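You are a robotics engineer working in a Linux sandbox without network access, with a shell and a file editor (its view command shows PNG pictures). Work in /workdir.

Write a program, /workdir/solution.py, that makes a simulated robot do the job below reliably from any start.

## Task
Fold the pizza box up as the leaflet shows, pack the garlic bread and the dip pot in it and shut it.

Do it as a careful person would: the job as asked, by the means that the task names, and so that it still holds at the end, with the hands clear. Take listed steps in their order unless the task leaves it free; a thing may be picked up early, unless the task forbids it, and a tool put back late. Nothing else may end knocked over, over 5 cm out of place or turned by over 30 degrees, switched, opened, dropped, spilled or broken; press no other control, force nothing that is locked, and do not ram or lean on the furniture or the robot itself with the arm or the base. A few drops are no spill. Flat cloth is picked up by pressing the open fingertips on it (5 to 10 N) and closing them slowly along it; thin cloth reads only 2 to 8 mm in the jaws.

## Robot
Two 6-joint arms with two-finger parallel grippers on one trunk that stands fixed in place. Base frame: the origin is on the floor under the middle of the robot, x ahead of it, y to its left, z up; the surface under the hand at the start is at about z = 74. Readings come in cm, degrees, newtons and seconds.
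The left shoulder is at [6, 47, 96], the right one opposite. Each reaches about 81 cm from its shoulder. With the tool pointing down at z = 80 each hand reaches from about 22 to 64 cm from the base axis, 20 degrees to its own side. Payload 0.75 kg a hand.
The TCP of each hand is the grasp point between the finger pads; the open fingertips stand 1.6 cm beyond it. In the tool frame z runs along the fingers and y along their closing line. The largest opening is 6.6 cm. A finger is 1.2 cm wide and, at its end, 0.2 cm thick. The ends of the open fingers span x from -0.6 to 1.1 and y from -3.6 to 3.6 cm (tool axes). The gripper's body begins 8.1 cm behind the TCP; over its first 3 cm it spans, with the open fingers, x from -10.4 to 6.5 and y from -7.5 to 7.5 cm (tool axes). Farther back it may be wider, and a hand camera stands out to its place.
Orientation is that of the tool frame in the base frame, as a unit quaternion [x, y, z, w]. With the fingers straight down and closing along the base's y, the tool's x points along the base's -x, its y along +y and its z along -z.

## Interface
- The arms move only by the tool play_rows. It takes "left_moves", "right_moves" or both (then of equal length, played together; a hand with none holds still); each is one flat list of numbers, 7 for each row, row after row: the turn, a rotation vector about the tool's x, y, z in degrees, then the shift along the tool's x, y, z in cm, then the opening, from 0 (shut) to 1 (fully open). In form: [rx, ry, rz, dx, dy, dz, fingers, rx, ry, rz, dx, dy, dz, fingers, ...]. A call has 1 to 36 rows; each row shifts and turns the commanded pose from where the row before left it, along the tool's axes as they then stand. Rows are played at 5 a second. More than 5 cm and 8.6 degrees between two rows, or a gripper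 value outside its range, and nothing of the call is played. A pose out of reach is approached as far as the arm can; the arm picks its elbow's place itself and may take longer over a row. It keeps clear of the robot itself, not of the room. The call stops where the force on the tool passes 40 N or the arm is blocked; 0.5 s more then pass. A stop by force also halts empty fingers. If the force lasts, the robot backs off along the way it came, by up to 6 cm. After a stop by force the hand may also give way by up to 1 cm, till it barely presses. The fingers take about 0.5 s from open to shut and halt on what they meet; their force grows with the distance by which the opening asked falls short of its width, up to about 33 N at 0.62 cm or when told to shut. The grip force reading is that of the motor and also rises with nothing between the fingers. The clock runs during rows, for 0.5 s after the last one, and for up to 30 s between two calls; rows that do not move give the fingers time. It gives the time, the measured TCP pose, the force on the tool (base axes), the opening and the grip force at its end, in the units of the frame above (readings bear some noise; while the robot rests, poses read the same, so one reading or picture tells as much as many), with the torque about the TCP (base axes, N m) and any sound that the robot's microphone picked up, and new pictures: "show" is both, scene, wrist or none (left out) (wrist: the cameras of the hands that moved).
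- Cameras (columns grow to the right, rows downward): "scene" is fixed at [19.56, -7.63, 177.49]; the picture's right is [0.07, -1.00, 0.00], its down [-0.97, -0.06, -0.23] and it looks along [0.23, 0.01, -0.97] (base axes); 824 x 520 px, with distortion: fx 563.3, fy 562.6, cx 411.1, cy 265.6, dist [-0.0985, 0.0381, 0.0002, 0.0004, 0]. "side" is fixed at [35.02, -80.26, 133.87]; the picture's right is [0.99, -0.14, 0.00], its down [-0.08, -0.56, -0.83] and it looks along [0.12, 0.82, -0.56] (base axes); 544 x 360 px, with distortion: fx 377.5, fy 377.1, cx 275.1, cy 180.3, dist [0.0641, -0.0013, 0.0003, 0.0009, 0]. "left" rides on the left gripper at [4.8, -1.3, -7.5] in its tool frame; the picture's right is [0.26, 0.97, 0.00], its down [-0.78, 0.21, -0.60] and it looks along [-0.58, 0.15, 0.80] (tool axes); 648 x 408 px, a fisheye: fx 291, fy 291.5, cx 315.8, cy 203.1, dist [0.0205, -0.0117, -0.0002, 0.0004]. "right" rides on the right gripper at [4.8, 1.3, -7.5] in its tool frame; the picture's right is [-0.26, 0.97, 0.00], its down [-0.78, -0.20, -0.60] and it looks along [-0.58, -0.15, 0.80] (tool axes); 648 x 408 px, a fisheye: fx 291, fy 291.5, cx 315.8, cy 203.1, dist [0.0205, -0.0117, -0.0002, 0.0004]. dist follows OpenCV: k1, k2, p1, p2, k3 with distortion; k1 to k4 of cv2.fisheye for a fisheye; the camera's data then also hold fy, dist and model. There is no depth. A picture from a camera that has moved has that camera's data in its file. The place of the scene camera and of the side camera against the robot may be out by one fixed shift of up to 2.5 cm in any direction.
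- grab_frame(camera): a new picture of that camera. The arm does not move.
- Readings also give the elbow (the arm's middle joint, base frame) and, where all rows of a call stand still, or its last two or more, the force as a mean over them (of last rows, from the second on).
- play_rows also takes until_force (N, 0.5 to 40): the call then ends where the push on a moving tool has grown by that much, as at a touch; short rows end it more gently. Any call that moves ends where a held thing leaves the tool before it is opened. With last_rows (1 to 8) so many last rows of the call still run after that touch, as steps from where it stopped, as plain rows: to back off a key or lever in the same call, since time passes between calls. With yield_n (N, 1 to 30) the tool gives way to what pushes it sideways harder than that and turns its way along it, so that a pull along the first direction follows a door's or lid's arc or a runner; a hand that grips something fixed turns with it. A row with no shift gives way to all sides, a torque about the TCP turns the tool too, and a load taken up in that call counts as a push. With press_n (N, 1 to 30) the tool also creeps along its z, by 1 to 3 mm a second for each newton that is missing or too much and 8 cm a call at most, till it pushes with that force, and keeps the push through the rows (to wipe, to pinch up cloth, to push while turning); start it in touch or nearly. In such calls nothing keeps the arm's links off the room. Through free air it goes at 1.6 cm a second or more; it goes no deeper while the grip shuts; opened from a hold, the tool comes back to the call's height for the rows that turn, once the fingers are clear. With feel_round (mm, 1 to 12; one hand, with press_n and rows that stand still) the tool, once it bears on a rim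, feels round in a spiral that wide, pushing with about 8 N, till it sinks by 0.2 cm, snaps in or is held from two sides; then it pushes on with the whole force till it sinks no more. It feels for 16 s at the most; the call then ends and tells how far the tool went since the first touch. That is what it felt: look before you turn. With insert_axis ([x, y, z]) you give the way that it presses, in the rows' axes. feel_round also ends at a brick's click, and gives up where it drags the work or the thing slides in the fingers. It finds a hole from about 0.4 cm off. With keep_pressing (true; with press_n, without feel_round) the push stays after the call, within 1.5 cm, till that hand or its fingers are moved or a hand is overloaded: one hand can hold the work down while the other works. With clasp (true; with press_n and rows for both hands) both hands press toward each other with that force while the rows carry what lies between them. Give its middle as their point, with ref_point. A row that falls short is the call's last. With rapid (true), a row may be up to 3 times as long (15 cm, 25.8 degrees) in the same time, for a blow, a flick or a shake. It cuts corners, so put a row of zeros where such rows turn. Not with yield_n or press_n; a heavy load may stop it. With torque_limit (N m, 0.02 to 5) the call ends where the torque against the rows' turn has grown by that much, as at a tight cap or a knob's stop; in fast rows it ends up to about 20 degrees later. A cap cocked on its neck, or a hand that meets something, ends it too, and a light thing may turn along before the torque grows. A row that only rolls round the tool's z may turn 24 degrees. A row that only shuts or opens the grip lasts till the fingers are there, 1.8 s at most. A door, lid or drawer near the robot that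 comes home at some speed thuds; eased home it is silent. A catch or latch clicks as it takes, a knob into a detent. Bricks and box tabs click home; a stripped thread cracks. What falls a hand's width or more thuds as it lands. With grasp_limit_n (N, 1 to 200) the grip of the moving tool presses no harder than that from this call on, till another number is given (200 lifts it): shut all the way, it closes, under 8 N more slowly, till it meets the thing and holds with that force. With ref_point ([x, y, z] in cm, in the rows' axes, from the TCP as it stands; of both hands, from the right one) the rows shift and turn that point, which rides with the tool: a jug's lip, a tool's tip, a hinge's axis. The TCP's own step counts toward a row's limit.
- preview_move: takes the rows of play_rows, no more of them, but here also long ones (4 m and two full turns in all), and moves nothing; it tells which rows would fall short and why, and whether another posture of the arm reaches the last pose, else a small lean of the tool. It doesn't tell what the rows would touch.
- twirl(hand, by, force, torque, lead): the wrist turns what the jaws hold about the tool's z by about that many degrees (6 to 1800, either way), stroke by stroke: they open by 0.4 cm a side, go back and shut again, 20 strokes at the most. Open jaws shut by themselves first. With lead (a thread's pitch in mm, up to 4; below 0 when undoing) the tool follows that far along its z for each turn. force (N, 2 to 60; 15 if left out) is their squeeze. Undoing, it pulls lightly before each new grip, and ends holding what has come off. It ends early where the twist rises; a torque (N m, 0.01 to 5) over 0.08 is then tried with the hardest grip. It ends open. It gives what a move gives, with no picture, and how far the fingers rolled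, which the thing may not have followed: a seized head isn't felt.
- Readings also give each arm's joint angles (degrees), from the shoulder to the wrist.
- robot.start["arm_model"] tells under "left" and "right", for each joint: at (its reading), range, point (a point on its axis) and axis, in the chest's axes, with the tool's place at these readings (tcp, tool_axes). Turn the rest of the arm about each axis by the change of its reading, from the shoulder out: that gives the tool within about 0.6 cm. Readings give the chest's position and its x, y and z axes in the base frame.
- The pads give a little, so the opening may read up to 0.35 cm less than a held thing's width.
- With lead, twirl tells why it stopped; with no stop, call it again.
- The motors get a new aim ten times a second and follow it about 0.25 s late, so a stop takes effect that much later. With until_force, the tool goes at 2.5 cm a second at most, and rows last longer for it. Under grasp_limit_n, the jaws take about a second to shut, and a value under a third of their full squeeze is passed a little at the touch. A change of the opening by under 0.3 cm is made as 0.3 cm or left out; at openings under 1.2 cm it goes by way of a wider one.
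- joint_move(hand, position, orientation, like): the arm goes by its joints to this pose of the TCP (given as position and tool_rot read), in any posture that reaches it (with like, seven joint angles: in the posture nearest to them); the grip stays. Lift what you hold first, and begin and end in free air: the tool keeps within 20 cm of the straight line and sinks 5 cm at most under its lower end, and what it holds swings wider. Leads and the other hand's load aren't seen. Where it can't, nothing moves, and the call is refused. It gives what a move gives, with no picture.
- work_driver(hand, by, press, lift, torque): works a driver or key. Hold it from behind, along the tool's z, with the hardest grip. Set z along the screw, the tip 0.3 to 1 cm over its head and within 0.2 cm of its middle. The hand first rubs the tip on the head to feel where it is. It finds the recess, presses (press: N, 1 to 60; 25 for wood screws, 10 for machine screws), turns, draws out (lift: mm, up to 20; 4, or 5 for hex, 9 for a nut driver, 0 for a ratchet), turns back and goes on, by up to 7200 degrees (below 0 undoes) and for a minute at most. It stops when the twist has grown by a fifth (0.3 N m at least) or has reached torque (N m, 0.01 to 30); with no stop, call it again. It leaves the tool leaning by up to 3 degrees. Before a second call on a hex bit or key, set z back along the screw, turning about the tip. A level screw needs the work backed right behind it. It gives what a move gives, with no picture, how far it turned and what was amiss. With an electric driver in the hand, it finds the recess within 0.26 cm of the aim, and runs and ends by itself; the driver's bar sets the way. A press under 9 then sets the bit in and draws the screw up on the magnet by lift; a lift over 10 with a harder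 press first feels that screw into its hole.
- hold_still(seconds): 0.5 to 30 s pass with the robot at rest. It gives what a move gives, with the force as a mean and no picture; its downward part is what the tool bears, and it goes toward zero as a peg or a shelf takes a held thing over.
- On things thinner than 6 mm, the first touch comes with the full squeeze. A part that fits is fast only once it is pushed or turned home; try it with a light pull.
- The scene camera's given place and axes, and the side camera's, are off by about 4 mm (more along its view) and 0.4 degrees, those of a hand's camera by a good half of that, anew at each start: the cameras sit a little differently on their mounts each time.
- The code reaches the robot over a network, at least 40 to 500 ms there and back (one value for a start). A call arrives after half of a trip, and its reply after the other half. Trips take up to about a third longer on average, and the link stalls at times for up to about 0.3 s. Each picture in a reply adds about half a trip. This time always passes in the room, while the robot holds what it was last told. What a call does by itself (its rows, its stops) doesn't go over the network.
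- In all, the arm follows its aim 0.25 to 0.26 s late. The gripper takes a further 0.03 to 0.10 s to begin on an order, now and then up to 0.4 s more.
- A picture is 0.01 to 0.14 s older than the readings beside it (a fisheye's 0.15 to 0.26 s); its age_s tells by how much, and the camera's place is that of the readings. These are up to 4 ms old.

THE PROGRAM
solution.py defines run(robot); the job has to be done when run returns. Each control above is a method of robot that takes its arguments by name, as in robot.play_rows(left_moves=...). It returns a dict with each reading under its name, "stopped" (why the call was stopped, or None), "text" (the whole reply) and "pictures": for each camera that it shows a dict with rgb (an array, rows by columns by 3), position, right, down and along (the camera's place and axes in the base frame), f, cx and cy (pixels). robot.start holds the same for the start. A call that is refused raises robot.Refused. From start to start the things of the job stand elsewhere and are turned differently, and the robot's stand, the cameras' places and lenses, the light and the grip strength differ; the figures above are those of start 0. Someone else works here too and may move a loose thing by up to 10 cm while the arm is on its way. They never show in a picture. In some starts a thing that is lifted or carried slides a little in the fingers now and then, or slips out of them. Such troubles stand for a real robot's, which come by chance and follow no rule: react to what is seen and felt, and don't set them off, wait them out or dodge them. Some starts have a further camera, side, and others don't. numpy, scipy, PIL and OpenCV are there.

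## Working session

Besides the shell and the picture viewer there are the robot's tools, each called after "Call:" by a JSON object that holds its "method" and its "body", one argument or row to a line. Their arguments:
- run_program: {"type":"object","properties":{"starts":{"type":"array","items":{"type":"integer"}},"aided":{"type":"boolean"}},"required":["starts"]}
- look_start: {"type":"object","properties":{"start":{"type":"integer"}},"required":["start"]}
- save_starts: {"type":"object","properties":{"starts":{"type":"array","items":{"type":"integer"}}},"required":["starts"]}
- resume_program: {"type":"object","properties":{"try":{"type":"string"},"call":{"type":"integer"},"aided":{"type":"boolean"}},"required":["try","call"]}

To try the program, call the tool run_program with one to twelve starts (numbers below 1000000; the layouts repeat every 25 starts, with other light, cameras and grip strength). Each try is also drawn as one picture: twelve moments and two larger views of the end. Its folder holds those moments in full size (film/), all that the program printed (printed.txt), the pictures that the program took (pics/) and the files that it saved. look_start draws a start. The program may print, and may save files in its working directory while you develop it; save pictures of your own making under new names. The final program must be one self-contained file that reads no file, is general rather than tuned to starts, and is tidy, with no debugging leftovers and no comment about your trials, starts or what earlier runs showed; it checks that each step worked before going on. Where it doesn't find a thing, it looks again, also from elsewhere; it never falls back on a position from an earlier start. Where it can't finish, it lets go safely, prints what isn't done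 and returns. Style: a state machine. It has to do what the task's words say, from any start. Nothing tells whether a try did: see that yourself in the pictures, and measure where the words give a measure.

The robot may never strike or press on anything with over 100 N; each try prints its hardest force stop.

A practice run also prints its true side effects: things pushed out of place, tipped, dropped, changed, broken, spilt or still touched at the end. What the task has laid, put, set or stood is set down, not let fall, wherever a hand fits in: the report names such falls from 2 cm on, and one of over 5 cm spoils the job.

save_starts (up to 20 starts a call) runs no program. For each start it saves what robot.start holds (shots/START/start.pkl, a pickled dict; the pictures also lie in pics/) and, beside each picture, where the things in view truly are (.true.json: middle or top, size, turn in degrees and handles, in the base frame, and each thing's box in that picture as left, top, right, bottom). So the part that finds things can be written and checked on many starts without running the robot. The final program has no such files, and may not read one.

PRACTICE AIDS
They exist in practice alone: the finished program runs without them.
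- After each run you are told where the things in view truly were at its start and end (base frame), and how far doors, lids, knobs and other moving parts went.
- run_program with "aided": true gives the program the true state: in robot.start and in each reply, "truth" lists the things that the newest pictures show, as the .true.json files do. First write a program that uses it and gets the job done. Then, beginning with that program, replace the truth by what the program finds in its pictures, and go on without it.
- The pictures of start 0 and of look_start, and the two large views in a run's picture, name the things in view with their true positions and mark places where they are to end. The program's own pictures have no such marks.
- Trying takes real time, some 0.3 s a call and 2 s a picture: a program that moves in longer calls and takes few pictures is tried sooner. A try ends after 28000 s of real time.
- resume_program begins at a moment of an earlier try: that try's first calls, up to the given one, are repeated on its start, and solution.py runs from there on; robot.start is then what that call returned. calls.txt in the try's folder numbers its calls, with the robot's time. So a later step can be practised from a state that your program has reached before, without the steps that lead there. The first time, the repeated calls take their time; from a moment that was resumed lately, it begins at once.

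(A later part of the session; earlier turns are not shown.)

View /workdir/m1.png

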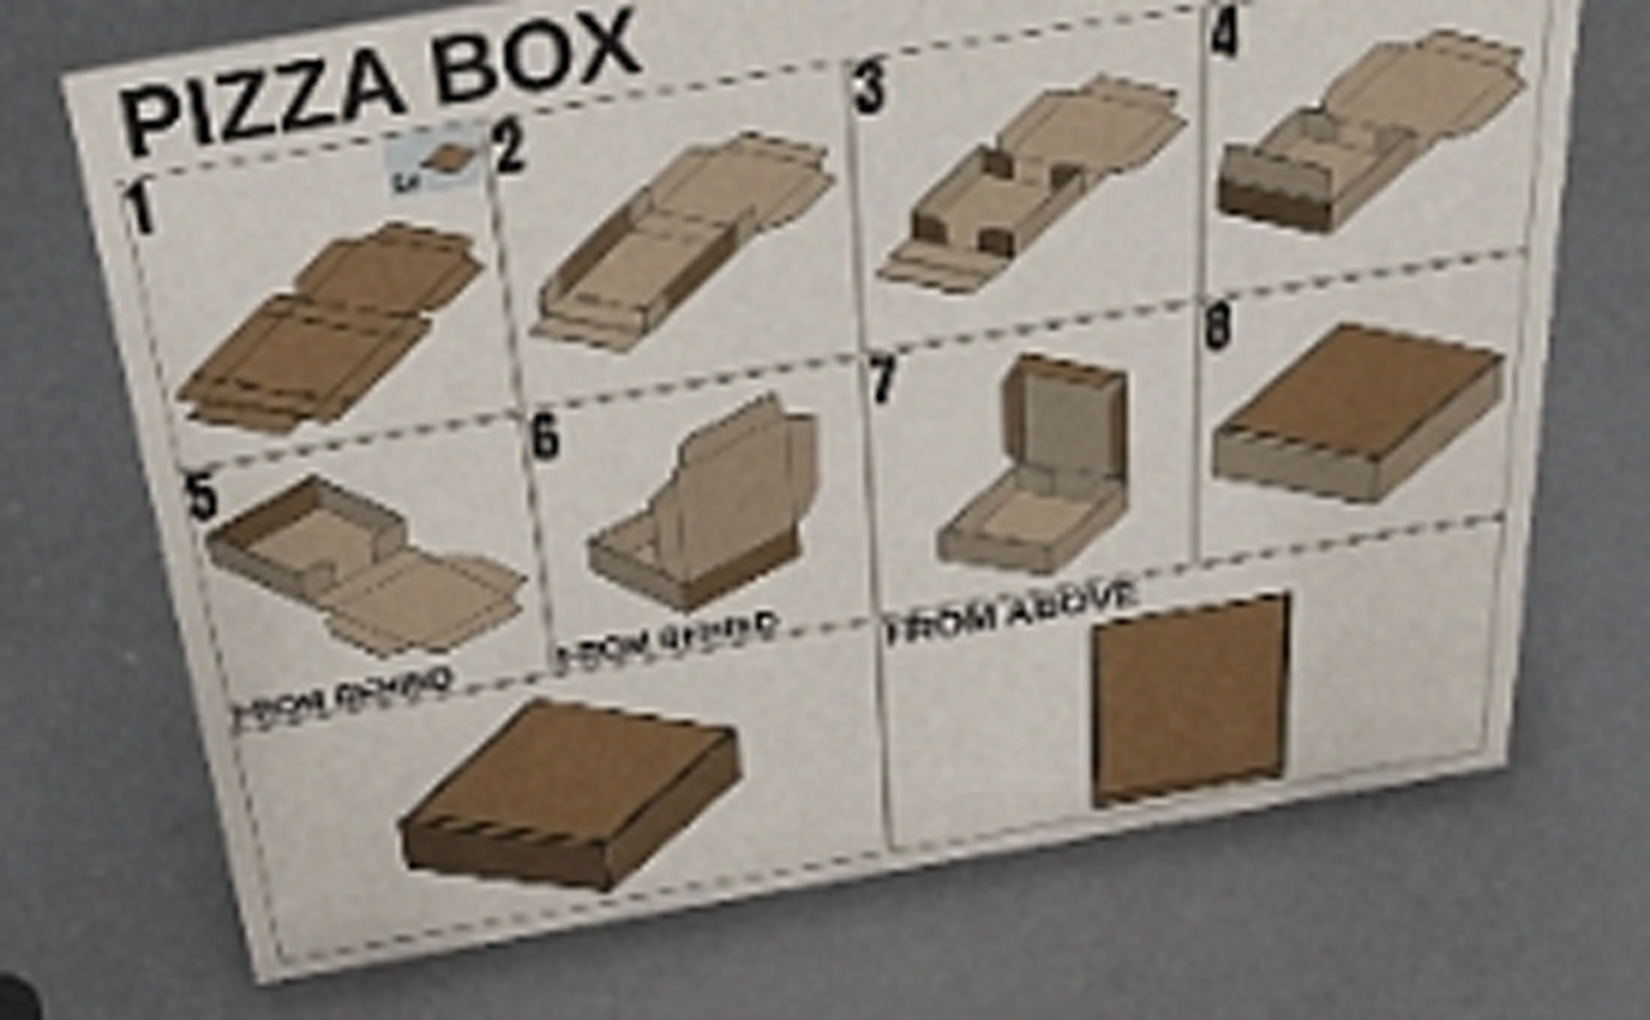

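```bash
cd /workdir; cat > common.py <<'E'
import pickle,json,glob,numpy as np,cv2
def truth(i):
    T={}
    for f in glob.glob(f'/workdir/shots/{i}/pics/*.true.json'):
        for t in json.load(open(f))['things']: T[t['name']]=t
    return T
def start(i): return pickle.load(open(f'/workdir/shots/{i}/start.pkl','rb'))
def project(c,P):
    P=np.asarray(P,float).reshape(-1,3)-np.array(c['position'])
    X=P@np.array(c['right']);Y=P@np.array(c['down']);Z=P@np.array(c['along'])
    d=np.array(c['dist'])
    if c['model']=='fisheye':
        r=np.hypot(X,Y);th=np.arctan2(r,Z);t2=th*th
        td=th*(1+d[0]*t2+d[1]*t2**2+d[2]*t2**3+d[3]*t2**4)
        x=X/np.maximum(r,1e-9)*td;y=Y/np.maximum(r,1e-9)*td
    else:
        a=X/Z;b=Y/Z;r2=a*a+b*b;k=1+d[0]*r2+d[1]*r2**2+d[4]*r2**3
        x=a*k+2*d[2]*a*b+d[3]*(r2+2*a*a);y=b*k+d[2]*(r2+2*b*b)+2*d[3]*a*b
    return np.stack([c['f']*x+c['cx'],c['fy']*y+c['cy']],-1)
def ortho(c,o,yaw,ur,vr,res,z=74.3):
    u=np.arange(ur[0],ur[1],res);v=np.arange(vr[0],vr[1],res)
    U,V=np.meshgrid(u,v);cs,sn=np.cos(np.radians(yaw)),np.sin(np.radians(yaw))
    P=np.stack([o[0]+cs*U-sn*V,o[1]+sn*U+cs*V,np.full(U.shape,z)],-1)
    px=project(c,P).reshape(U.shape+(2,)).astype(np.float32)
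    return cv2.remap(c['rgb'],px[...,0],px[...,1],cv2.INTER_CUBIC)
E
python3 -c "
from common import *
acc={}
for i in range(25):
    T=truth(i);b=T['pizza box'];o=np.array(b['centre'])
    # precise yaw from pivots
    a=np.array(T['pizza box lid flap']['pivot'])-np.array(T['pizza box inner wall']['pivot']) if 'pizza box lid flap' in T and 'pizza box inner wall' in T else None
    if a is None: continue
    y=np.arctan2(a[1],a[0])-np.pi/2
    R=np.array([[np.cos(y),-np.sin(y),0],[np.sin(y),np.cos(y),0],[0,0,1]])
    for n,t in T.items():
        if not n.startswith('pizza'): continue
        for k in ('centre','pivot','top','handles'):
            if k in t: acc.setdefault((n,k),[]).append((np.array(t[k]).reshape(-1)-o)@R)
        if 'axis' in t: acc.setdefault((n,'axis'),[]).append(np.array(t['axis'])@R)
        if 'shut_open' in t: acc.setdefault((n,'so'),[]).append(np.array(t['shut_open']+[t['now']]))
for k in sorted(acc): print(k,len(acc[k]),np.round(np.mean(acc[k],0),2),np.round(np.std(acc[k],0),2))
"
python3 -c "
from common import *
ims=[]
for i in (10,2,8):
    T=truth(i);b=T['pizza box'];s=start(i)
    ims.append(ortho(s['pictures']['scene'],b['centre'],b['yaw'],(-17,17),(-23,40),0.055)[::-1])
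cv2.imwrite('m1.png',np.hstack(ims)[...,::-1])
"
```

```text
('pizza box', 'centre') 13 [0. 0. 0.] [0. 0. 0.]
('pizza box back wall', 'axis') 13 [ 1. -0.  0.] [0. 0. 0.]
('pizza box back wall', 'centre') 13 [1.000e-02 1.211e+01 0.000e+00] [0.03 0.04 0.  ]
('pizza box back wall', 'pivot') 13 [0.03 9.65 0.  ] [0.04 0.02 0.  ]
('pizza box back wall', 'so') 13 [90.  0.  0.] [0. 0. 0.]
('pizza box front wall', 'axis') 13 [-1.  0.  0.] [0. 0. 0.]
('pizza box front wall', 'centre') 13 [ 1.000e-02 -1.214e+01  0.000e+00] [0.03 0.05 0.  ]
('pizza box front wall', 'pivot') 13 [ 0.02 -9.66  0.  ] [0.03 0.04 0.  ]
('pizza box front wall', 'so') 13 [90.  0.  0.] [0. 0. 0.]
('pizza box inner wall', 'axis') 13 [-1.  0.  0.] [0. 0. 0.]
('pizza box inner wall', 'centre') 13 [  0.02 -17.67   0.  ] [0.04 0.04 0.  ]
('pizza box inner wall', 'handles') 13 [  0.   -19.27   0.  ] [0.04 0.05 0.  ]
('pizza box inner wall', 'pivot') 13 [ 1.000e-02 -1.524e+01  0.000e+00] [0.03 0.03 0.  ]
('pizza box inner wall', 'so') 13 [90.  0.  0.] [0. 0. 0.]
('pizza box inside', 'top') 13 [0.   0.16 0.2 ] [0.04 0.05 0.  ]
('pizza box left back ear', 'axis') 13 [ 1. -0.  0.] [0. 0. 0.]
('pizza box left back ear', 'centre') 13 [-11.59  12.05   0.  ] [0.04 0.05 0.  ]
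('pizza box left back ear', 'handles') 13 [-10.61  14.16   0.  ] [0.04 0.04 0.  ]
('pizza box left back ear', 'pivot') 13 [-11.66   9.31   0.  ] [0.04 0.06 0.  ]
('pizza box left back ear', 'so') 13 [90.  0.  0.] [0. 0. 0.]
('pizza box left front ear', 'axis') 9 [-1.  0.  0.] [0. 0. 0.]
('pizza box left front ear', 'centre') 9 [-11.59 -12.25   0.  ] [0.04 0.04 0.  ]
('pizza box left front ear', 'handles') 9 [-10.59 -14.51   0.  ] [0.04 0.05 0.  ]
('pizza box left front ear', 'pivot') 9 [-11.67  -9.33   0.  ] [0.05 0.04 0.  ]
('pizza box left front ear', 'so') 9 [90.  0.  0.] [0. 0. 0.]
('pizza box left lid wing', 'axis') 13 [0. 1. 0.] [0. 0. 0.]
('pizza box left lid wing', 'centre') 13 [-10.6   24.06   0.  ] [0.04 0.05 0.  ]
('pizza box left lid wing', 'handles') 13 [-11.98  25.17   0.  ] [0.04 0.04 0.  ]
('pizza box left lid wing', 'pivot') 13 [-8.69 23.73  0.  ] [0.04 0.04 0.  ]
('pizza box left lid wing', 'so') 13 [90.  0.  0.] [0. 0. 0.]
('pizza box left side', 'axis') 9 [-0.  1.  0.] [0. 0. 0.]
('pizza box left side', 'centre') 9 [-11.61   0.02   0.  ] [0.03 0.04 0.  ]
('pizza box left side', 'pivot') 9 [-9.15 -0.01  0.  ] [0.03 0.05 0.  ]
('pizza box left side', 'so') 9 [90.  0.  0.] [0. 0. 0.]
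('pizza box lid', 'axis') 13 [ 1. -0.  0.] [0. 0. 0.]
('pizza box lid', 'centre') 13 [2.000e-02 2.372e+01 0.000e+00] [0.03 0.04 0.  ]
('pizza box lid', 'pivot') 13 [1.000e-02 1.455e+01 0.000e+00] [0.04 0.04 0.  ]
('pizza box lid', 'so') 13 [90.  0.  0.] [0. 0. 0.]
('pizza box lid flap', 'axis') 13 [ 1. -0.  0.] [0. 0. 0.]
('pizza box lid flap', 'centre') 13 [2.000e-02 3.488e+01 0.000e+00] [0.05 0.03 0.  ]
('pizza box lid flap', 'handles') 13 [3.000e-02 3.615e+01 0.000e+00] [0.05 0.05 0.  ]
('pizza box lid flap', 'pivot') 13 [1.000e-02 3.287e+01 0.000e+00] [0.03 0.03 0.  ]
('pizza box lid flap', 'so') 13 [90.  0.  0.] [0. 0. 0.]
('pizza box right back ear', 'axis') 10 [ 1. -0.  0.] [0. 0. 0.]
('pizza box right back ear', 'centre') 10 [11.61 12.07  0.  ] [0.03 0.04 0.  ]
('pizza box right back ear', 'handles') 10 [11.19 14.18  0.  ] [0.03 0.05 0.  ]
('pizza box right back ear', 'pivot') 10 [11.68  9.32  0.  ] [0.02 0.05 0.  ]
('pizza box right back ear', 'so') 10 [90.  0.  0.] [0. 0. 0.]
('pizza box right front ear', 'axis') 6 [-1. -0.  0.] [0. 0. 0.]
('pizza box right front ear', 'centre') 6 [ 11.6  -12.22   0.  ] [0.02 0.05 0.  ]
('pizza box right front ear', 'handles') 6 [ 11.2  -14.52   0.  ] [0.02 0.03 0.  ]
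('pizza box right front ear', 'pivot') 6 [11.69 -9.32  0.  ] [0.03 0.04 0.  ]
('pizza box right front ear', 'so') 6 [90.  0.  0.] [0. 0. 0.]
('pizza box right lid wing', 'axis') 12 [-0. -1.  0.] [0. 0. 0.]
('pizza box right lid wing', 'centre') 12 [10.62 24.04  0.  ] [0.03 0.04 0.  ]
('pizza box right lid wing', 'handles') 12 [12.02 25.14  0.  ] [0.03 0.05 0.  ]
('pizza box right lid wing', 'pivot') 12 [ 8.71 23.73  0.  ] [0.03 0.05 0.  ]
('pizza box right lid wing', 'so') 12 [90.  0.  0.] [0. 0. 0.]
('pizza box right side', 'axis') 6 [ 0. -1.  0.] [0. 0. 0.]
('pizza box right side', 'centre') 6 [1.164e+01 1.000e-02 0.000e+00] [0.04 0.04 0.  ]
('pizza box right side', 'pivot') 6 [ 9.19 -0.02  0.  ] [0.03 0.04 0.  ]
('pizza box right side', 'so') 6 [90.  0.  0.] [0. 0. 0.]
('pizza box wall top', 'axis') 13 [-1.  0.  0.] [0. 0. 0.]
('pizza box wall top', 'centre') 13 [ 1.000e-02 -1.492e+01  0.000e+00] [0.04 0.04 0.  ]
('pizza box wall top', 'pivot') 13 [ -0.   -14.55   0.  ] [0.03 0.05 0.  ]
('pizza box wall top', 'so') 13 [90.  0.  0.] [0. 0. 0.]
```

View /workdir/m1.png

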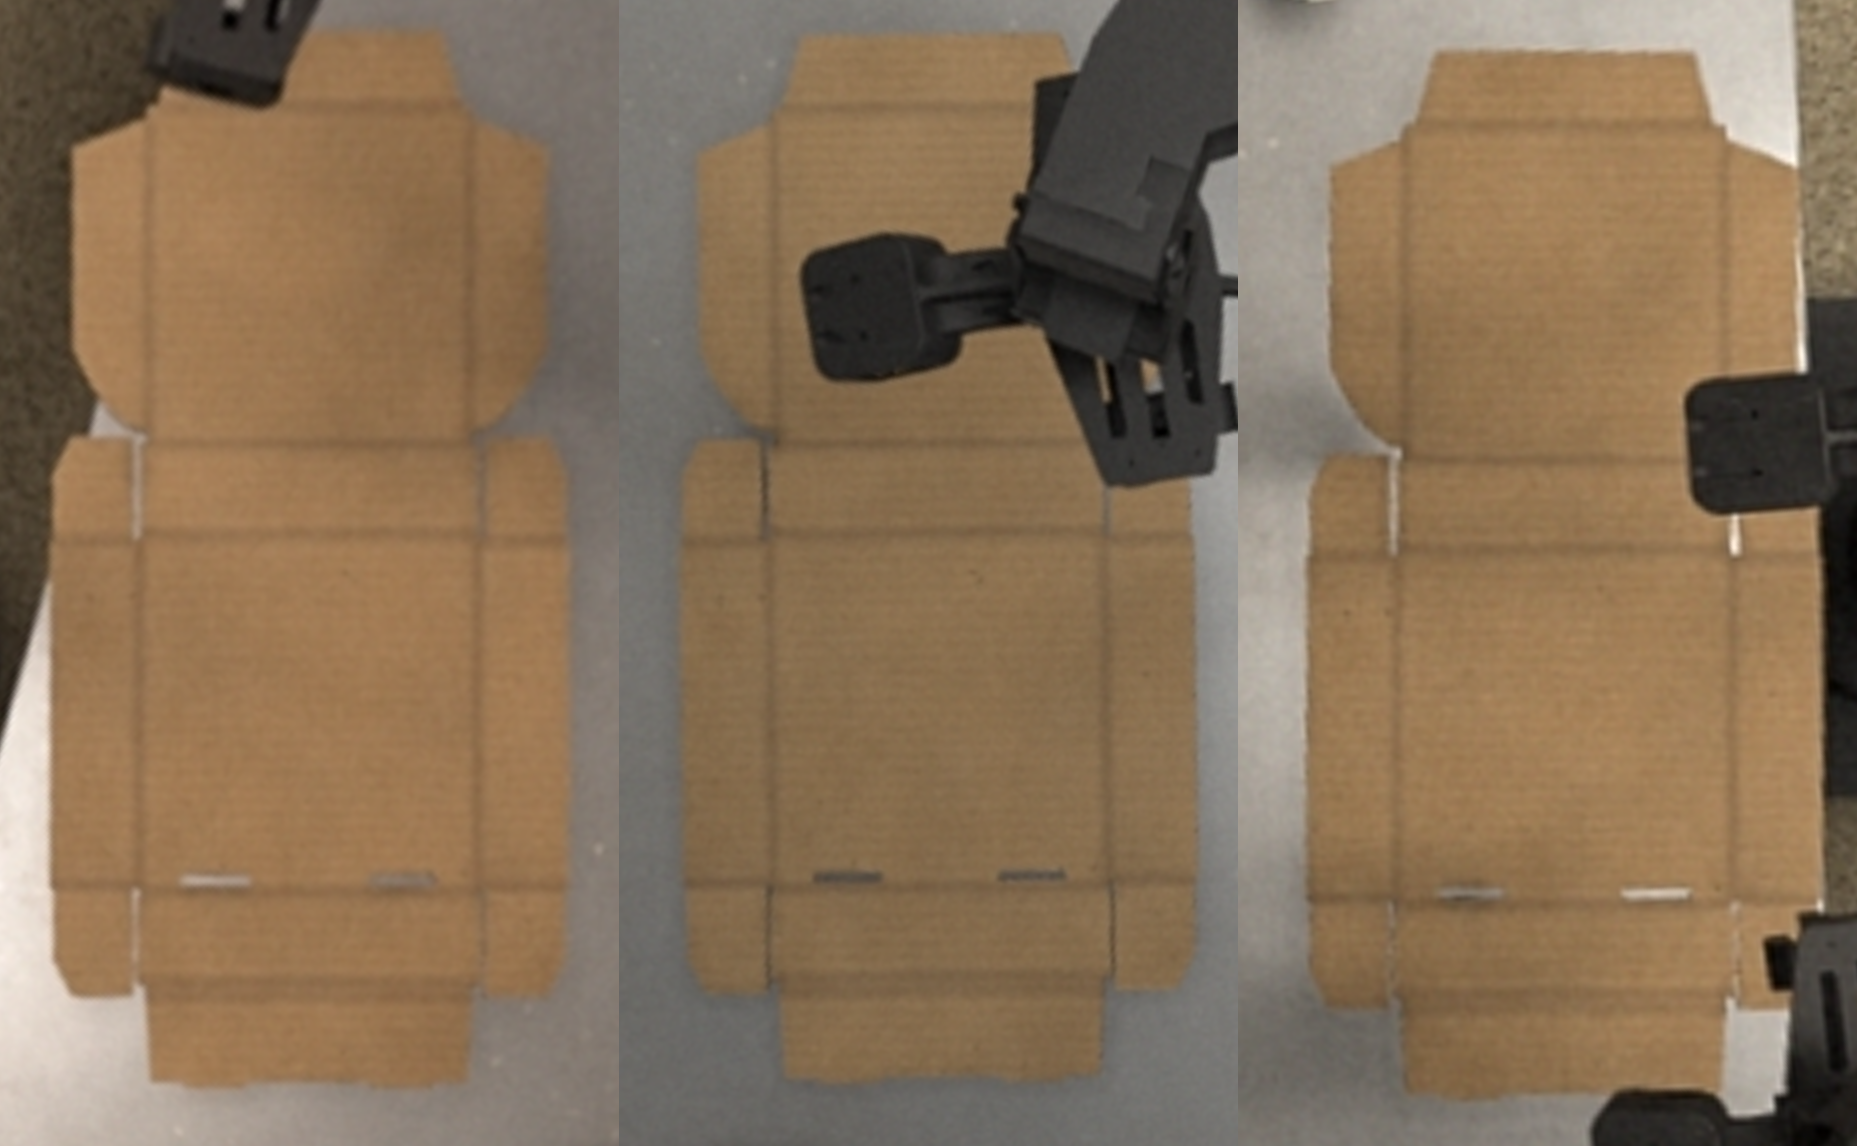

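```bash
cd /workdir; cat > solution.py <<'E'
import numpy as np, os, time
def run(robot):
    print(os.getcwd(), [a for a in dir(robot) if not a.startswith('_')])
    print(robot.start.get('truth'))
    def p(r): print(r['time'],r['left_position'],r['left_tool_rot'],r['left_contact_force'],r['right_position'],r['right_tool_rot'],r['right_contact_force'],r['stopped'])
    p(robot.start)
    z=[0,0,0,0,0,0,1]
    for i in range(3):
        r=robot.play_rows(left_moves=z*2,right_moves=z*2);p(r)
    print(r['text']); print(r.keys()); print(r.get('truth'))
    for i in range(4):
        r=robot.play_rows(left_moves=[0,0,0,0,0,2,1]*2,right_moves=[0,0,0,0,-2,0,0]*2);p(r)
    for i in range(6):
        r=robot.play_rows(left_moves=[0,0,0,0,0.1,0,1],right_moves=[0,0,0,0.1,0,0,0]);p(r)
    r=robot.hold_still(seconds=1);p(r);print(r['text'])
    r=robot.grab_frame(camera='right');print(r['text']); print(r.keys());print(r.get('truth'))
    r=robot.preview_move(left_moves=[0,0,0,-80,0,0,1]);print(r['text']);print(r.keys())
    r=robot.play_rows(left_moves=[0,0,0,0,0,1,0]*20,until_force=6,show='both');p(r);print(r['text'])
    for i in range(3):
        r=robot.play_rows(left_moves=[0,0,0,0,0,0.3,0]);p(r)
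    for i in range(5):
        r=robot.play_rows(left_moves=[0,0,0,0,0,-0.3,0]);p(r)
E
```

```text
(no output)
```

Call:
{"method": "run_program", "body": {
  "starts": [0],
  "aided": true
}}

```text
start 0: the program ran to its end; ended at 30 s after 25 calls; force stops 0; side effects: none; picture: runs/003_start0/film.png
truly, at the start (base frame, cm): pizza box middle [40.5, -10.1, 74.1], turned 8.0 degrees; garlic bread middle [51.2, 33.2, 75.2], turned 118.0 degrees; pizza box inside top [40.5, -9.9, 74.3], turned 8.0 degrees; dip pot middle [52.6, -38.2, 75.1], turned -71.0 degrees; pizza box lid middle [37.2, 13.4, 74.1], turned to 0.0 degrees (shut 90.0, open 0.0); pizza box left front ear middle [30.7, -23.8, 74.1], turned to -0.0 degrees (shut 90.0, open 0.0); pizza box back wall middle [38.8, 1.9, 74.1], turned to -0.0 degrees (shut 90.0, open 0.0); pizza box left lid wing middle [26.6, 12.3, 74.1], turned to 0.0 degrees (shut 90.0, open 0.0); pizza box front wall middle [42.2, -22.1, 74.1], turned to -0.0 degrees (shut 90.0, open 0.0); pizza box wall top middle [42.6, -24.9, 74.1], turned to -0.0 degrees (shut 90.0, open 0.0); pizza box inner wall middle [43.0, -27.6, 74.1], turned to 0.0 degrees (shut 90.0, open 0.0); pizza box left back ear middle [27.3, 0.3, 74.1], turned to 0.0 degrees (shut 90.0, open 0.0); pizza box left side middle [29.0, -11.7, 74.1], turned to 0.0 degrees (shut 90.0, open 0.0); pizza box right lid wing middle [47.7, 15.2, 74.1], turned to 0.0 degrees (shut 90.0, open 0.0); pizza box lid flap middle [35.7, 24.5, 74.1], turned to 0.0 degrees (shut 90.0, open 0.0); pizza box right back ear middle [50.3, 3.5, 74.1], turned to 0.0 degrees (shut 90.0, open 0.0)
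truly, at the end (base frame, cm): pizza box middle [40.5, -10.1, 74.2], turned 8.0 degrees; garlic bread middle [51.2, 33.2, 75.2], turned 118.0 degrees; pizza box inside top [40.5, -9.9, 74.3], turned 8.0 degrees; dip pot middle [52.6, -38.2, 75.1], turned -71.0 degrees; pizza box lid middle [37.2, 13.4, 74.1], turned to 0.0 degrees (shut 90.0, open 0.0); pizza box left lid wing middle [26.7, 12.2, 74.2], turned to 0.0 degrees (shut 90.0, open 0.0); pizza box back wall middle [38.8, 1.9, 74.2], turned to -0.0 degrees (shut 90.0, open 0.0); pizza box left back ear middle [27.4, 0.2, 74.2], turned to 0.0 degrees (shut 90.0, open 0.0); pizza box right lid wing middle [47.7, 15.2, 74.2], turned to 0.0 degrees (shut 90.0, open 0.0); pizza box lid flap middle [35.7, 24.4, 74.2], turned to 0.0 degrees (shut 90.0, open 0.0); pizza box right back ear middle [50.3, 3.5, 74.2], turned to 0.0 degrees (shut 90.0, open 0.0); pizza box left side middle [29.0, -11.7, 74.2], turned to 0.0 degrees (shut 90.0, open 0.0); pizza box right side middle [52.0, -8.5, 74.2], turned to -0.0 degrees (shut 90.0, open 0.0); pizza box front wall middle [42.2, -22.1, 74.2], turned to 0.0 degrees (shut 90.0, open 0.0); pizza box left front ear middle [30.7, -23.8, 74.2], turned to 0.0 degrees (shut 90.0, open 0.0); pizza box inner wall middle [43.0, -27.6, 74.2], turned to -0.0 degrees (shut 90.0, open 0.0)
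truly, parts that move: pizza box lid turns from 90 (shut) to 0 (open) degrees: 0 at the start, 0 to 0 on the way, 0 at the end; pizza box left front ear turns from 90 (shut) to 0 (open) degrees: -0 at the start, -0 to -0 on the way, 0 at the end; pizza box back wall turns from 90 (shut) to 0 (open) degrees: -0 at the start, -0 to -0 on the way, -0 at the end; pizza box left lid wing turns from 90 (shut) to 0 (open) degrees: 0 at the start, 0 to 0 on the way, 0 at the end; pizza box front wall turns from 90 (shut) to 0 (open) degrees: -0 at the start, -0 to -0 on the way, 0 at the end; pizza box wall top turns from 90 (shut) to 0 (open) degrees: -0 at the start, -0 to -0 on the way, -0 at the end; pizza box inner wall turns from 90 (shut) to 0 (open) degrees: 0 at the start, 0 to 0 on the way, -0 at the end; pizza box left back ear turns from 90 (shut) to 0 (open) degrees: 0 at the start, 0 to 0 on the way, 0 at the end
posture reaches the last pose from here)
dict_keys(['stopped', 'text', 'left hand would fall short', 'truth', 'pictures'])
22.4 [34.32, 9.25, 76.09] [0.002, 1.0, -0.001, 0.0] [-5.7, 6.8, 0.0] [34.22, -39.38, 104.36] [-0.001, 1.0, 0.001, -0.012] [1.9, -0.1, 2.4] stopped in row 14 (left hand): the force on the tool changed by as much as was asked; the commanded pose now lies on the row's line, as far along as the tool got
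time: 22.4
left_position: [34.32, 9.25, 76.09]
left_tool_rot: [0.002, 1.0, -0.001, 0.0]
left_contact_force: [-5.7, 6.8, 0.0]
left_torque: [-0.26, -0.28, -0.03]
left_gripper_width: 0.0
left_gripper_force: 25.7
left_joint angles: [53.1, 40.3, 0.0, 89.0, 0.1, 50.7, 52.8]
left_elbow: [20.4, 27.89, 114.99]
right_position: [34.22, -39.38, 104.36]
right_tool_rot: [-0.001, 1.0, 0.001, -0.012]
right_contact_force: [1.9, -0.1, 2.4]
right_torque: [0.03, 0.38, -0.02]
right_gripper_width: 0.0
right_gripper_force: 25.7
right_joint angles: [14.8, -11.7, 0.0, 106.0, 0.4, 87.0, 14.6]
right_elbow: [5.79, -47.1, 126.6]
left joints allow a turn about the tool's z of: [220.0, -120.0]
chest position: [-0.0, -0.0, 96.0]
chest axes: [[1.0, 0.0, 0.0], [0.0, 1.0, 0.0], [0.0, 0.0, 1.0]]
stopped in row 14 (left hand): the force on the tool changed by as much as was asked; the commanded pose now lies on the row's line, as far along as the tool got
23.6 [34.33, 9.24, 76.1] [0.002, 1.0, -0.001, 0.0] [-5.7, 8.0, 2.4] [34.22, -39.37, 104.35] [-0.001, 1.0, 0.0, -0.012] [1.5, 0.0, 2.6] None
24.5 [34.38, 9.18, 76.09] [0.002, 1.0, -0.002, 0.001] [-7.3, 8.9, 5.2] [34.22, -39.37, 104.35] [-0.001, 1.0, 0.0, -0.012] [1.0, -0.5, 2.5] None
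25.4 [34.45, 9.1, 76.09] [0.002, 1.0, -0.004, 0.003] [-4.6, 4.1, 10.3] [34.22, -39.37, 104.34] [-0.001, 1.0, 0.0, -0.011] [1.0, -0.2, 1.6] None
26.3 [34.46, 9.09, 76.09] [0.003, 1.0, -0.004, 0.003] [-7.2, 8.6, 6.4] [34.22, -39.37, 104.34] [-0.001, 1.0, 0.0, -0.011] [1.2, 0.5, 2.2] None
27.3 [34.46, 9.09, 76.09] [0.003, 1.0, -0.004, 0.003] [-2.2, 2.9, 1.2] [34.22, -39.37, 104.34] [-0.001, 1.0, 0.0, -0.011] [0.4, 0.1, 1.0] None
28.2 [34.41, 9.15, 76.1] [0.003, 1.0, -0.003, 0.001] [1.4, -1.6, -1.5] [34.22, -39.37, 104.34] [-0.001, 1.0, 0.0, -0.011] [1.3, 0.9, 1.7] None
29.1 [34.33, 9.28, 76.1] [0.003, 1.0, 0.0, -0.001] [4.7, -5.7, -4.5] [34.22, -39.37, 104.33] [-0.001, 1.0, 0.0, -0.011] [1.2, -0.4, 1.0] None
30.1 [34.22, 9.43, 76.12] [0.003, 1.0, 0.004, -0.004] [1.7, -3.0, -4.0] [34.22, -39.37, 104.33] [-0.001, 1.0, 0.0, -0.011] [0.3, 0.3, 0.8] None
```

```bash
cd /workdir; ls runs runs/003_start0 runs/003_start0/*/; cat runs/003_start0/calls.txt | cut -c1-200; cut -c1-330 runs/003_start0/printed.txt | head -90
```

```text
runs:
003_start0

runs/003_start0:
calls.txt
film
film.png
pics
printed.txt
solution.py

runs/003_start0/film/:
00_0s.png
01_6s.png
02_6s.png
03_11s.png
04_11s.png
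05_16s.png
06_16s.png
07_22s.png
08_22s.png
09_28s.png
10_28s.png
11_30s.png

runs/003_start0/pics/:
000_left.json
000_left.png
000_right.json
000_right.png
000_scene.json
000_scene.png
000_side.json
000_side.png
017_right.json
017_right.png
020_left.json
020_left.png
020_scene.json
020_scene.png
1 1.1 s play_rows
2 2.2 s play_rows
3 3.3 s play_rows
4 4.9 s play_rows
5 6.1 s play_rows
6 7.2 s play_rows
7 8.3 s play_rows
8 9.2 s play_rows
9 10.2 s play_rows
10 11.1 s play_rows
11 12.0 s play_rows
12 12.9 s play_rows
13 13.9 s play_rows
14 15.6 s hold_still
15 15.8 s grab_frame
16 16.1 s preview_move
17 22.4 s play_rows
18 23.6 s play_rows
19 24.5 s play_rows
20 25.4 s play_rows
21 26.3 s play_rows
22 27.3 s play_rows
23 28.2 s play_rows
24 29.1 s play_rows
25 30.1 s play_rows
/workdir/runs/003_start0 ['Refused', 'start']
[{'name': 'pizza box', 'centre': [40.5, -10.1, 74.1], 'size': [18.3, 19.3, 0.3], 'yaw': 8.0, 'tilt': 0, 'foot_top_z': [74.0, 74.3]}, {'name': 'garlic bread', 'centre': [51.2, 33.2, 75.2], 'size': [14.0, 5.4, 2.4], 'yaw': 118.0, 'tilt': 0, 'foot_top_z': [74.0, 76.4]}, {'name': 'pizza box inside', 'top': [40.5, -9.9, 74.3], 'size'
0.0 [34.37, 8.72, 104.0] [0.001, 1.0, 0.005, -0.004] [0.4, 1.3, -0.1] [34.62, -23.4, 104.57] [0.001, 1.0, -0.003, -0.005] [0.4, 0.8, -0.4] None
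1.1 [34.41, 8.74, 104.0] [0.001, 1.0, 0.006, -0.004] [0.2, 1.0, 0.1] [34.63, -23.4, 104.57] [0.001, 1.0, -0.003, -0.005] [1.1, -0.9, 0.3] None
2.2 [34.4, 8.74, 104.0] [0.001, 1.0, 0.006, -0.004] [-0.4, 0.9, -0.6] [34.62, -23.4, 104.57] [0.0, 1.0, -0.003, -0.005] [1.1, 0.6, -0.2] None
3.3 [34.4, 8.73, 104.0] [0.001, 1.0, 0.006, -0.004] [0.3, 1.0, -0.2] [34.62, -23.4, 104.57] [0.0, 1.0, -0.003, -0.005] [-0.9, -0.7, 0.5] None
time: 3.3
left_position: [34.4, 8.73, 104.0]
left_tool_rot: [0.001, 1.0, 0.006, -0.004]
left_contact_force: [0.3, 1.0, -0.2]
left_mean force: [-0.31, 1.33, 0.18]
left_torque: [0.01, 0.15, -0.01]
left_gripper_width: 6.6
left_gripper_force: 0.0
left_joint angles: [53.5, 25.1, 0.0, 58.5, -0.1, 97.2, 53.4]
left_elbow: [16.8, 32.41, 120.6]
right_position: [34.62, -23.4, 104.57]
right_tool_rot: [0.0, 1.0, -0.003, -0.005]
right_contact_force: [-0.9, -0.7, 0.5]
right_mean force: [0.43, -0.16, -0.26]
right_torque: [0.14, 0.04, 0.0]
right_gripper_width: 6.6
right_gripper_force: 0.0
right_joint angles: [39.4, 2.7, 0.0, 89.5, 0.1, 88.5, 39.4]
right_elbow: [11.7, -42.28, 125.71]
left joints allow a turn about the tool's z of: [220.0, -120.0]
right joints allow a turn about the tool's z of: [130.0, -210.0]
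chest position: [-0.0, -0.0, 96.0]
chest axes: [[1.0, 0.0, 0.0], [0.0, 1.0, 0.0], [0.0, 0.0, 1.0]]
dict_keys(['stopped', 'text', 'time', 'left_position', 'left_tool_rot', 'left_contact_force', 'left_mean force', 'left_torque', 'left_gripper_width', 'left_gripper_force', 'left_joint angles', 'left_elbow', 'right_position', 'right_tool_rot', 'right_contact_force', 'right_mean force', 'right_torque', 'right_gripper_width', 'righ
[{'name': 'pizza box', 'centre': [40.5, -10.1, 74.1], 'size': [18.3, 19.3, 0.3], 'yaw': 8.0, 'tilt': 0, 'foot_top_z': [74.0, 74.3]}, {'name': 'garlic bread', 'centre': [51.2, 33.2, 75.2], 'size': [14.0, 5.4, 2.4], 'yaw': 118.0, 'tilt': 0, 'foot_top_z': [74.0, 76.4]}, {'name': 'pizza box inside', 'top': [40.5, -9.9, 74.3], 'size'
4.9 [34.37, 8.74, 99.78] [0.001, 1.0, 0.011, -0.006] [9.7, -12.8, 4.4] [34.98, -27.27, 104.15] [-0.001, 1.0, -0.006, -0.012] [13.6, 11.7, 5.8] None
6.1 [34.33, 8.73, 96.42] [0.002, 1.0, 0.005, -0.003] [4.9, -7.9, 4.5] [35.06, -31.2, 104.27] [-0.001, 1.0, -0.004, -0.013] [13.6, 8.3, 6.9] None
7.2 [34.42, 8.76, 92.92] [0.002, 1.0, 0.0, 0.002] [1.2, -2.9, 5.5] [34.89, -35.21, 104.51] [-0.001, 1.0, -0.002, -0.012] [13.5, 6.7, 6.2] None
8.3 [34.32, 8.88, 88.87] [0.002, 1.0, 0.0, 0.001] [2.7, -3.1, 5.1] [34.86, -39.17, 104.34] [-0.001, 1.0, 0.0, -0.012] [13.9, 5.2, 6.2] None
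9.2 [34.33, 8.9, 88.79] [0.002, 1.0, 0.0, 0.001] [1.1, -2.1, 4.2] [34.85, -39.23, 104.34] [-0.001, 1.0, 0.0, -0.012] [14.1, 4.8, 5.1] None
10.2 [34.26, 8.96, 88.65] [0.002, 1.0, 0.001, 0.0] [2.8, -4.5, 4.4] [34.72, -39.28, 104.37] [-0.001, 1.0, 0.0, -0.011] [14.0, 4.6, 6.0] None
11.1 [34.24, 9.05, 88.58] [0.002, 1.0, 0.002, 0.0] [4.3, -5.8, 4.3] [34.59, -39.3, 104.35] [-0.001, 1.0, 0.0, -0.012] [13.9, 4.8, 5.3] None
12.0 [34.26, 9.09, 88.54] [0.002, 1.0, 0.003, -0.001] [4.0, -5.8, 3.3] [34.51, -39.34, 104.4] [-0.001, 1.0, 0.0, -0.011] [13.5, 4.0, 6.2] None
12.9 [34.28, 9.16, 88.49] [0.002, 1.0, 0.003, -0.001] [4.3, -5.9, 3.8] [34.42, -39.37, 104.34] [-0.001, 1.0, 0.0, -0.012] [14.6, 3.2, 6.1] None
13.9 [34.23, 9.29, 88.32] [0.002, 1.0, 0.004, -0.002] [3.9, -6.8, 2.8] [34.35, -39.38, 104.39] [-0.001, 1.0, 0.001, -0.011] [14.1, 3.4, 5.0] None
15.6 [34.23, 9.32, 88.3] [0.002, 1.0, 0.004, -0.003] [2.7, -4.0, 2.8] [34.31, -39.38, 104.39] [-0.001, 1.0, 0.001, -0.011] [12.6, 2.7, 3.5] None
time: 15.6
left_position: [34.23, 9.32, 88.3]
left_tool_rot: [0.002, 1.0, 0.004, -0.003]
left_contact_force: [2.7, -4.0, 2.8]
left_mean force: [2.9, -4.77, 2.19]
left_torque: [0.21, 0.09, 0.05]
left_gripper_width: 6.6
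left_gripper_force: 0.2
left_joint angles: [53.2, 28.4, 0.0, 83.8, 0.0, 68.4, 53.0]
left_elbow: [17.69, 31.39, 119.61]
right_position: [34.31, -39.38, 104.39]
right_tool_rot: [-0.001, 1.0, 0.001, -0.011]
right_contact_force: [12.6, 2.7, 3.5]
right_mean force: [13.61, 2.97, 4.34]
right_torque: [-0.11, -0.05, 0.04]
right_gripper_width: 0.0
right_gripper_force: 26.2
right_joint angles: [14.8, -11.5, 0.0, 105.8, 0.4, 87.0, 14.6]
right_elbow: [5.82, -47.01, 126.59]
chest position: [-0.0, -0.0, 96.0]
chest axes: [[1.0, 0.0, 0.0], [0.0, 1.0, 0.0], [0.0, 0.0, 1.0]]
taken
dict_keys(['stopped', 'text', 'taken', 'truth', 'pictures'])
[{'name': 'pizza box', 'centre': [40.5, -10.1, 74.1], 'size': [18.3, 19.3, 0.3], 'yaw': 8.0, 'tilt': 0, 'foot_top_z': [74.0, 74.3]}, {'name': 'garlic bread', 'centre': [51.2, 33.2, 75.2], 'size': [14.0, 5.4, 2.4], 'yaw': 118.0, 'tilt': 0, 'foot_top_z': [74.0, 76.4]}, {'name': 'pizza box inside', 'top': [40.5, -9.9, 74.3], 'size'
left hand would fall short: row 1 (row 1: joint 2 at its end (1 is at the shoulder); short by 62.6 cm and 0.0 degrees; no clear posture reaches the last pose from here)
dict_keys(['stopped', 'text', 'left hand would fall short', 'truth', 'pictures'])
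22.4 [34.32, 9.25, 76.09] [0.002, 1.0, -0.001, 0.0] [-5.7, 6.8, 0.0] [34.22, -39.38, 104.36] [-0.001, 1.0, 0.001, -0.012] [1.9, -0.1, 2.4] stopped in row 14 (left hand): the force on the tool changed by as much as was asked; the commanded pose now lies on the row's line, as far along as the tool got
time: 22.4
left_position: [34.32, 9.25, 76.09]
left_tool_rot: [0.002, 1.0, -0.001, 0.0]
left_contact_force: [-5.7, 6.8, 0.0]
left_torque: [-0.26, -0.28, -0.03]
left_gripper_width: 0.0
left_gripper_force: 25.7
left_joint angles: [53.1, 40.3, 0.0, 89.0, 0.1, 50.7, 52.8]
left_elbow: [20.4, 27.89, 114.99]
right_position: [34.22, -39.38, 104.36]
right_tool_rot: [-0.001, 1.0, 0.001, -0.012]
right_contact_force: [1.9, -0.1, 2.4]
right_torque: [0.03, 0.38, -0.02]
right_gripper_width: 0.0
right_gripper_force: 25.7
right_joint angles: [14.8, -11.7, 0.0, 106.0, 0.4, 87.0, 14.6]
right_elbow: [5.79, -47.1, 126.6]
left joints allow a turn about the tool's z of: [220.0, -120.0]
chest position: [-0.0, -0.0, 96.0]
chest axes: [[1.0, 0.0, 0.0], [0.0, 1.0, 0.0], [0.0, 0.0, 1.0]]
stopped in row 14 (left hand): the force on the tool changed by as much as was asked; the commanded pose now lies on the row's line, as far along as the tool got
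```

View /workdir/runs/003_start0/film.png

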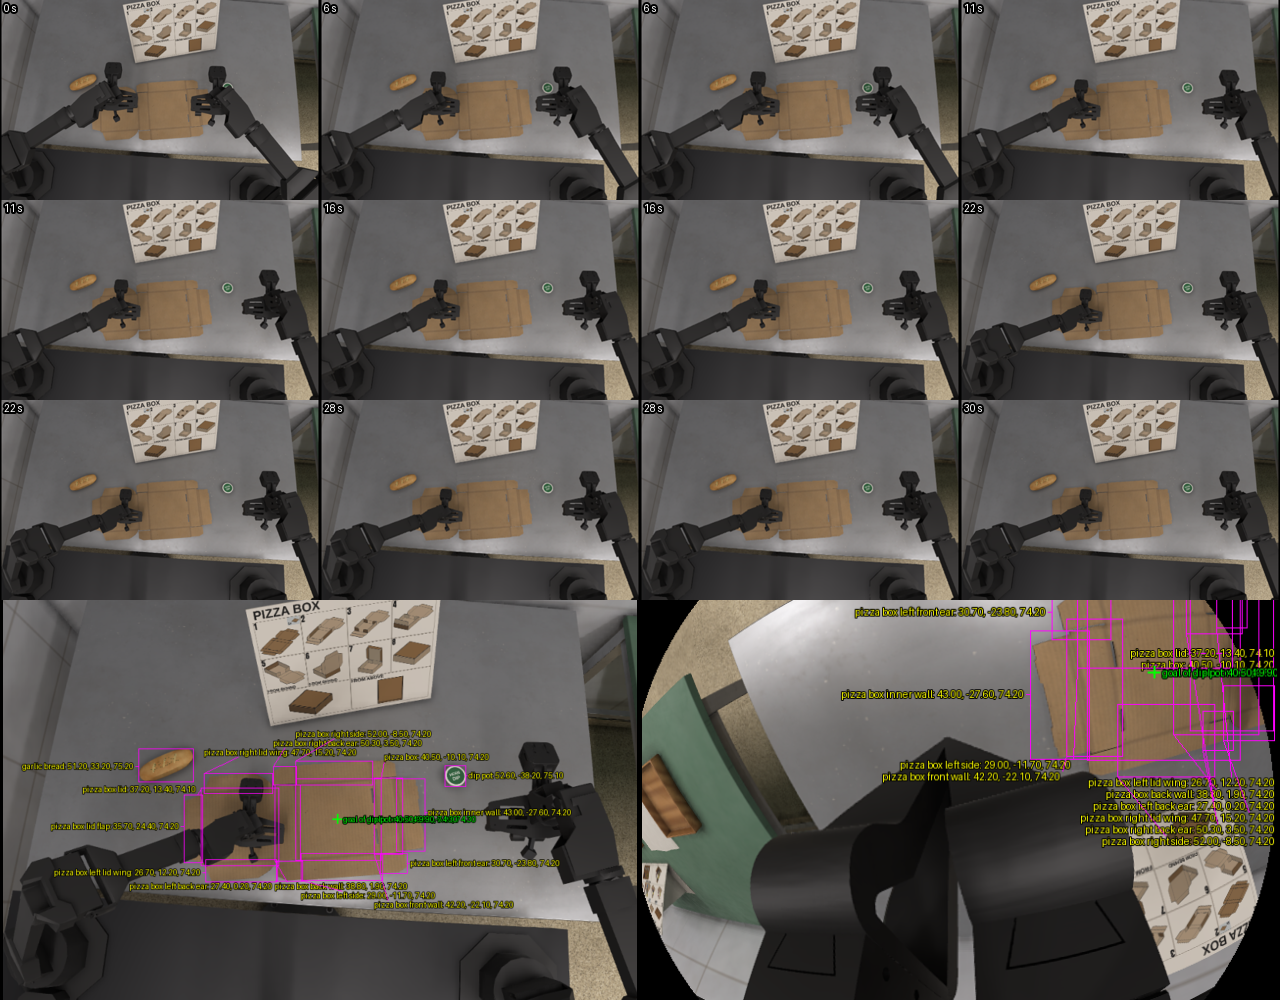

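```bash
cd /workdir; python3 -c "
import cv2,numpy as np
a=cv2.imread('runs/003_start0/pics/020_left.png');b=cv2.imread('shots/0/pics/000_left.png')
g=lambda x:(255*(x/255.)**0.55).astype(np.uint8)
cv2.imwrite('m1.png',cv2.resize(np.hstack([g(a),g(b)]),None,fx=1.4,fy=1.4,interpolation=cv2.INTER_CUBIC))
"; python3 -c "
from common import *
for i in range(0,40,3):
    s=start(i);p=s['pictures']
    print(i,s['left_position'],s['right_position'],p['side']['position'],p['scene']['f'],p['left']['f'],p['left']['cx'],p['left']['cy'],s['arm_model']['left']['point'][1],s['chest position'])
"
```

```text
0 [34.37, 8.72, 104.0] [34.62, -23.4, 104.57] [ 35.02 -80.26 133.87] 563.3 291.0 315.8 203.1 [6.0, 47.0, 0.0] [-0.0, -0.0, 96.0]
3 [33.73, 10.93, 102.4] [37.72, -18.07, 99.21] [ 52.37  74.25 139.17] 642.4 291.0 315.8 203.1 [6.0, 47.0, 0.0] [0.01, 0.01, 96.0]
6 [31.83, 15.53, 106.33] [34.53, -69.69, 105.97] [ 18.74 -84.48 160.49] 642.4 291.0 315.8 203.1 [6.0, 47.0, 0.0] [-0.0, 0.01, 96.01]
9 [38.62, 15.97, 97.37] [33.12, -12.53, 103.81] [ 27.34 -72.04 152.03] 642.4 291.0 315.8 203.1 [6.0, 47.0, 0.0] [-0.0, 0.02, 95.98]
12 [33.92, 24.51, 105.17] [28.55, -5.19, 102.5] [ -14.44 -105.81  206.28] 545.8 291.0 315.8 203.1 [6.0, 47.0, 0.0] [0.0, 0.02, 95.99]
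15 [39.85, 32.81, 106.02] [34.6, -7.36, 99.85] [ 30.25 -67.19 142.36] 449.4 291.0 315.8 203.1 [6.0, 47.0, 0.0] [0.01, 0.01, 95.99]
18 [32.35, 14.38, 102.03] [33.26, -12.13, 99.99] [ 16.13  77.92 145.95] 642.4 291.0 315.8 203.1 [6.0, 47.0, 0.0] [0.03, 0.02, 96.0]
21 [34.96, 5.56, 97.91] [32.67, -30.09, 105.27] [ 94.47 -34.61 165.98] 499.5 291.0 315.8 203.1 [6.0, 47.0, 0.0] [0.01, 0.01, 95.99]
24 [33.3, 12.06, 105.24] [32.82, -71.28, 96.75] [ -4.41 -55.36 178.04] 642.4 291.0 315.8 203.1 [6.0, 47.0, 0.0] [-0.01, -0.0, 96.01]
27 [31.34, 72.82, 97.56] [33.01, -12.79, 103.76] [-19.61  64.85 172.81] 642.4 291.0 315.8 203.1 [6.0, 47.0, 0.0] [0.01, 0.01, 96.0]
30 [37.23, 19.11, 97.52] [33.43, -11.59, 99.43] [ 84.38 -40.05 156.62] 642.4 291.0 315.8 203.1 [6.0, 47.0, 0.0] [-0.02, -0.0, 96.01]
33 [40.82, 18.48, 97.49] [27.98, -7.58, 106.77] [  43.73 -103.04  164.06] 642.4 291.0 315.8 203.1 [6.0, 47.0, 0.0] [-0.01, 0.0, 95.99]
36 [38.22, 16.98, 98.13] [32.36, -14.31, 102.47] [ 17.51 -70.22 134.92] 642.4 291.0 315.8 203.1 [6.0, 47.0, 0.0] [-0.01, 0.01, 95.99]
39 [36.29, 20.75, 100.71] [32.65, -13.74, 105.57] [  39.8  -104.86  174.25] 359.7 291.0 315.8 203.1 [6.0, 47.0, 0.0] [0.02, 0.02, 96.0]
```

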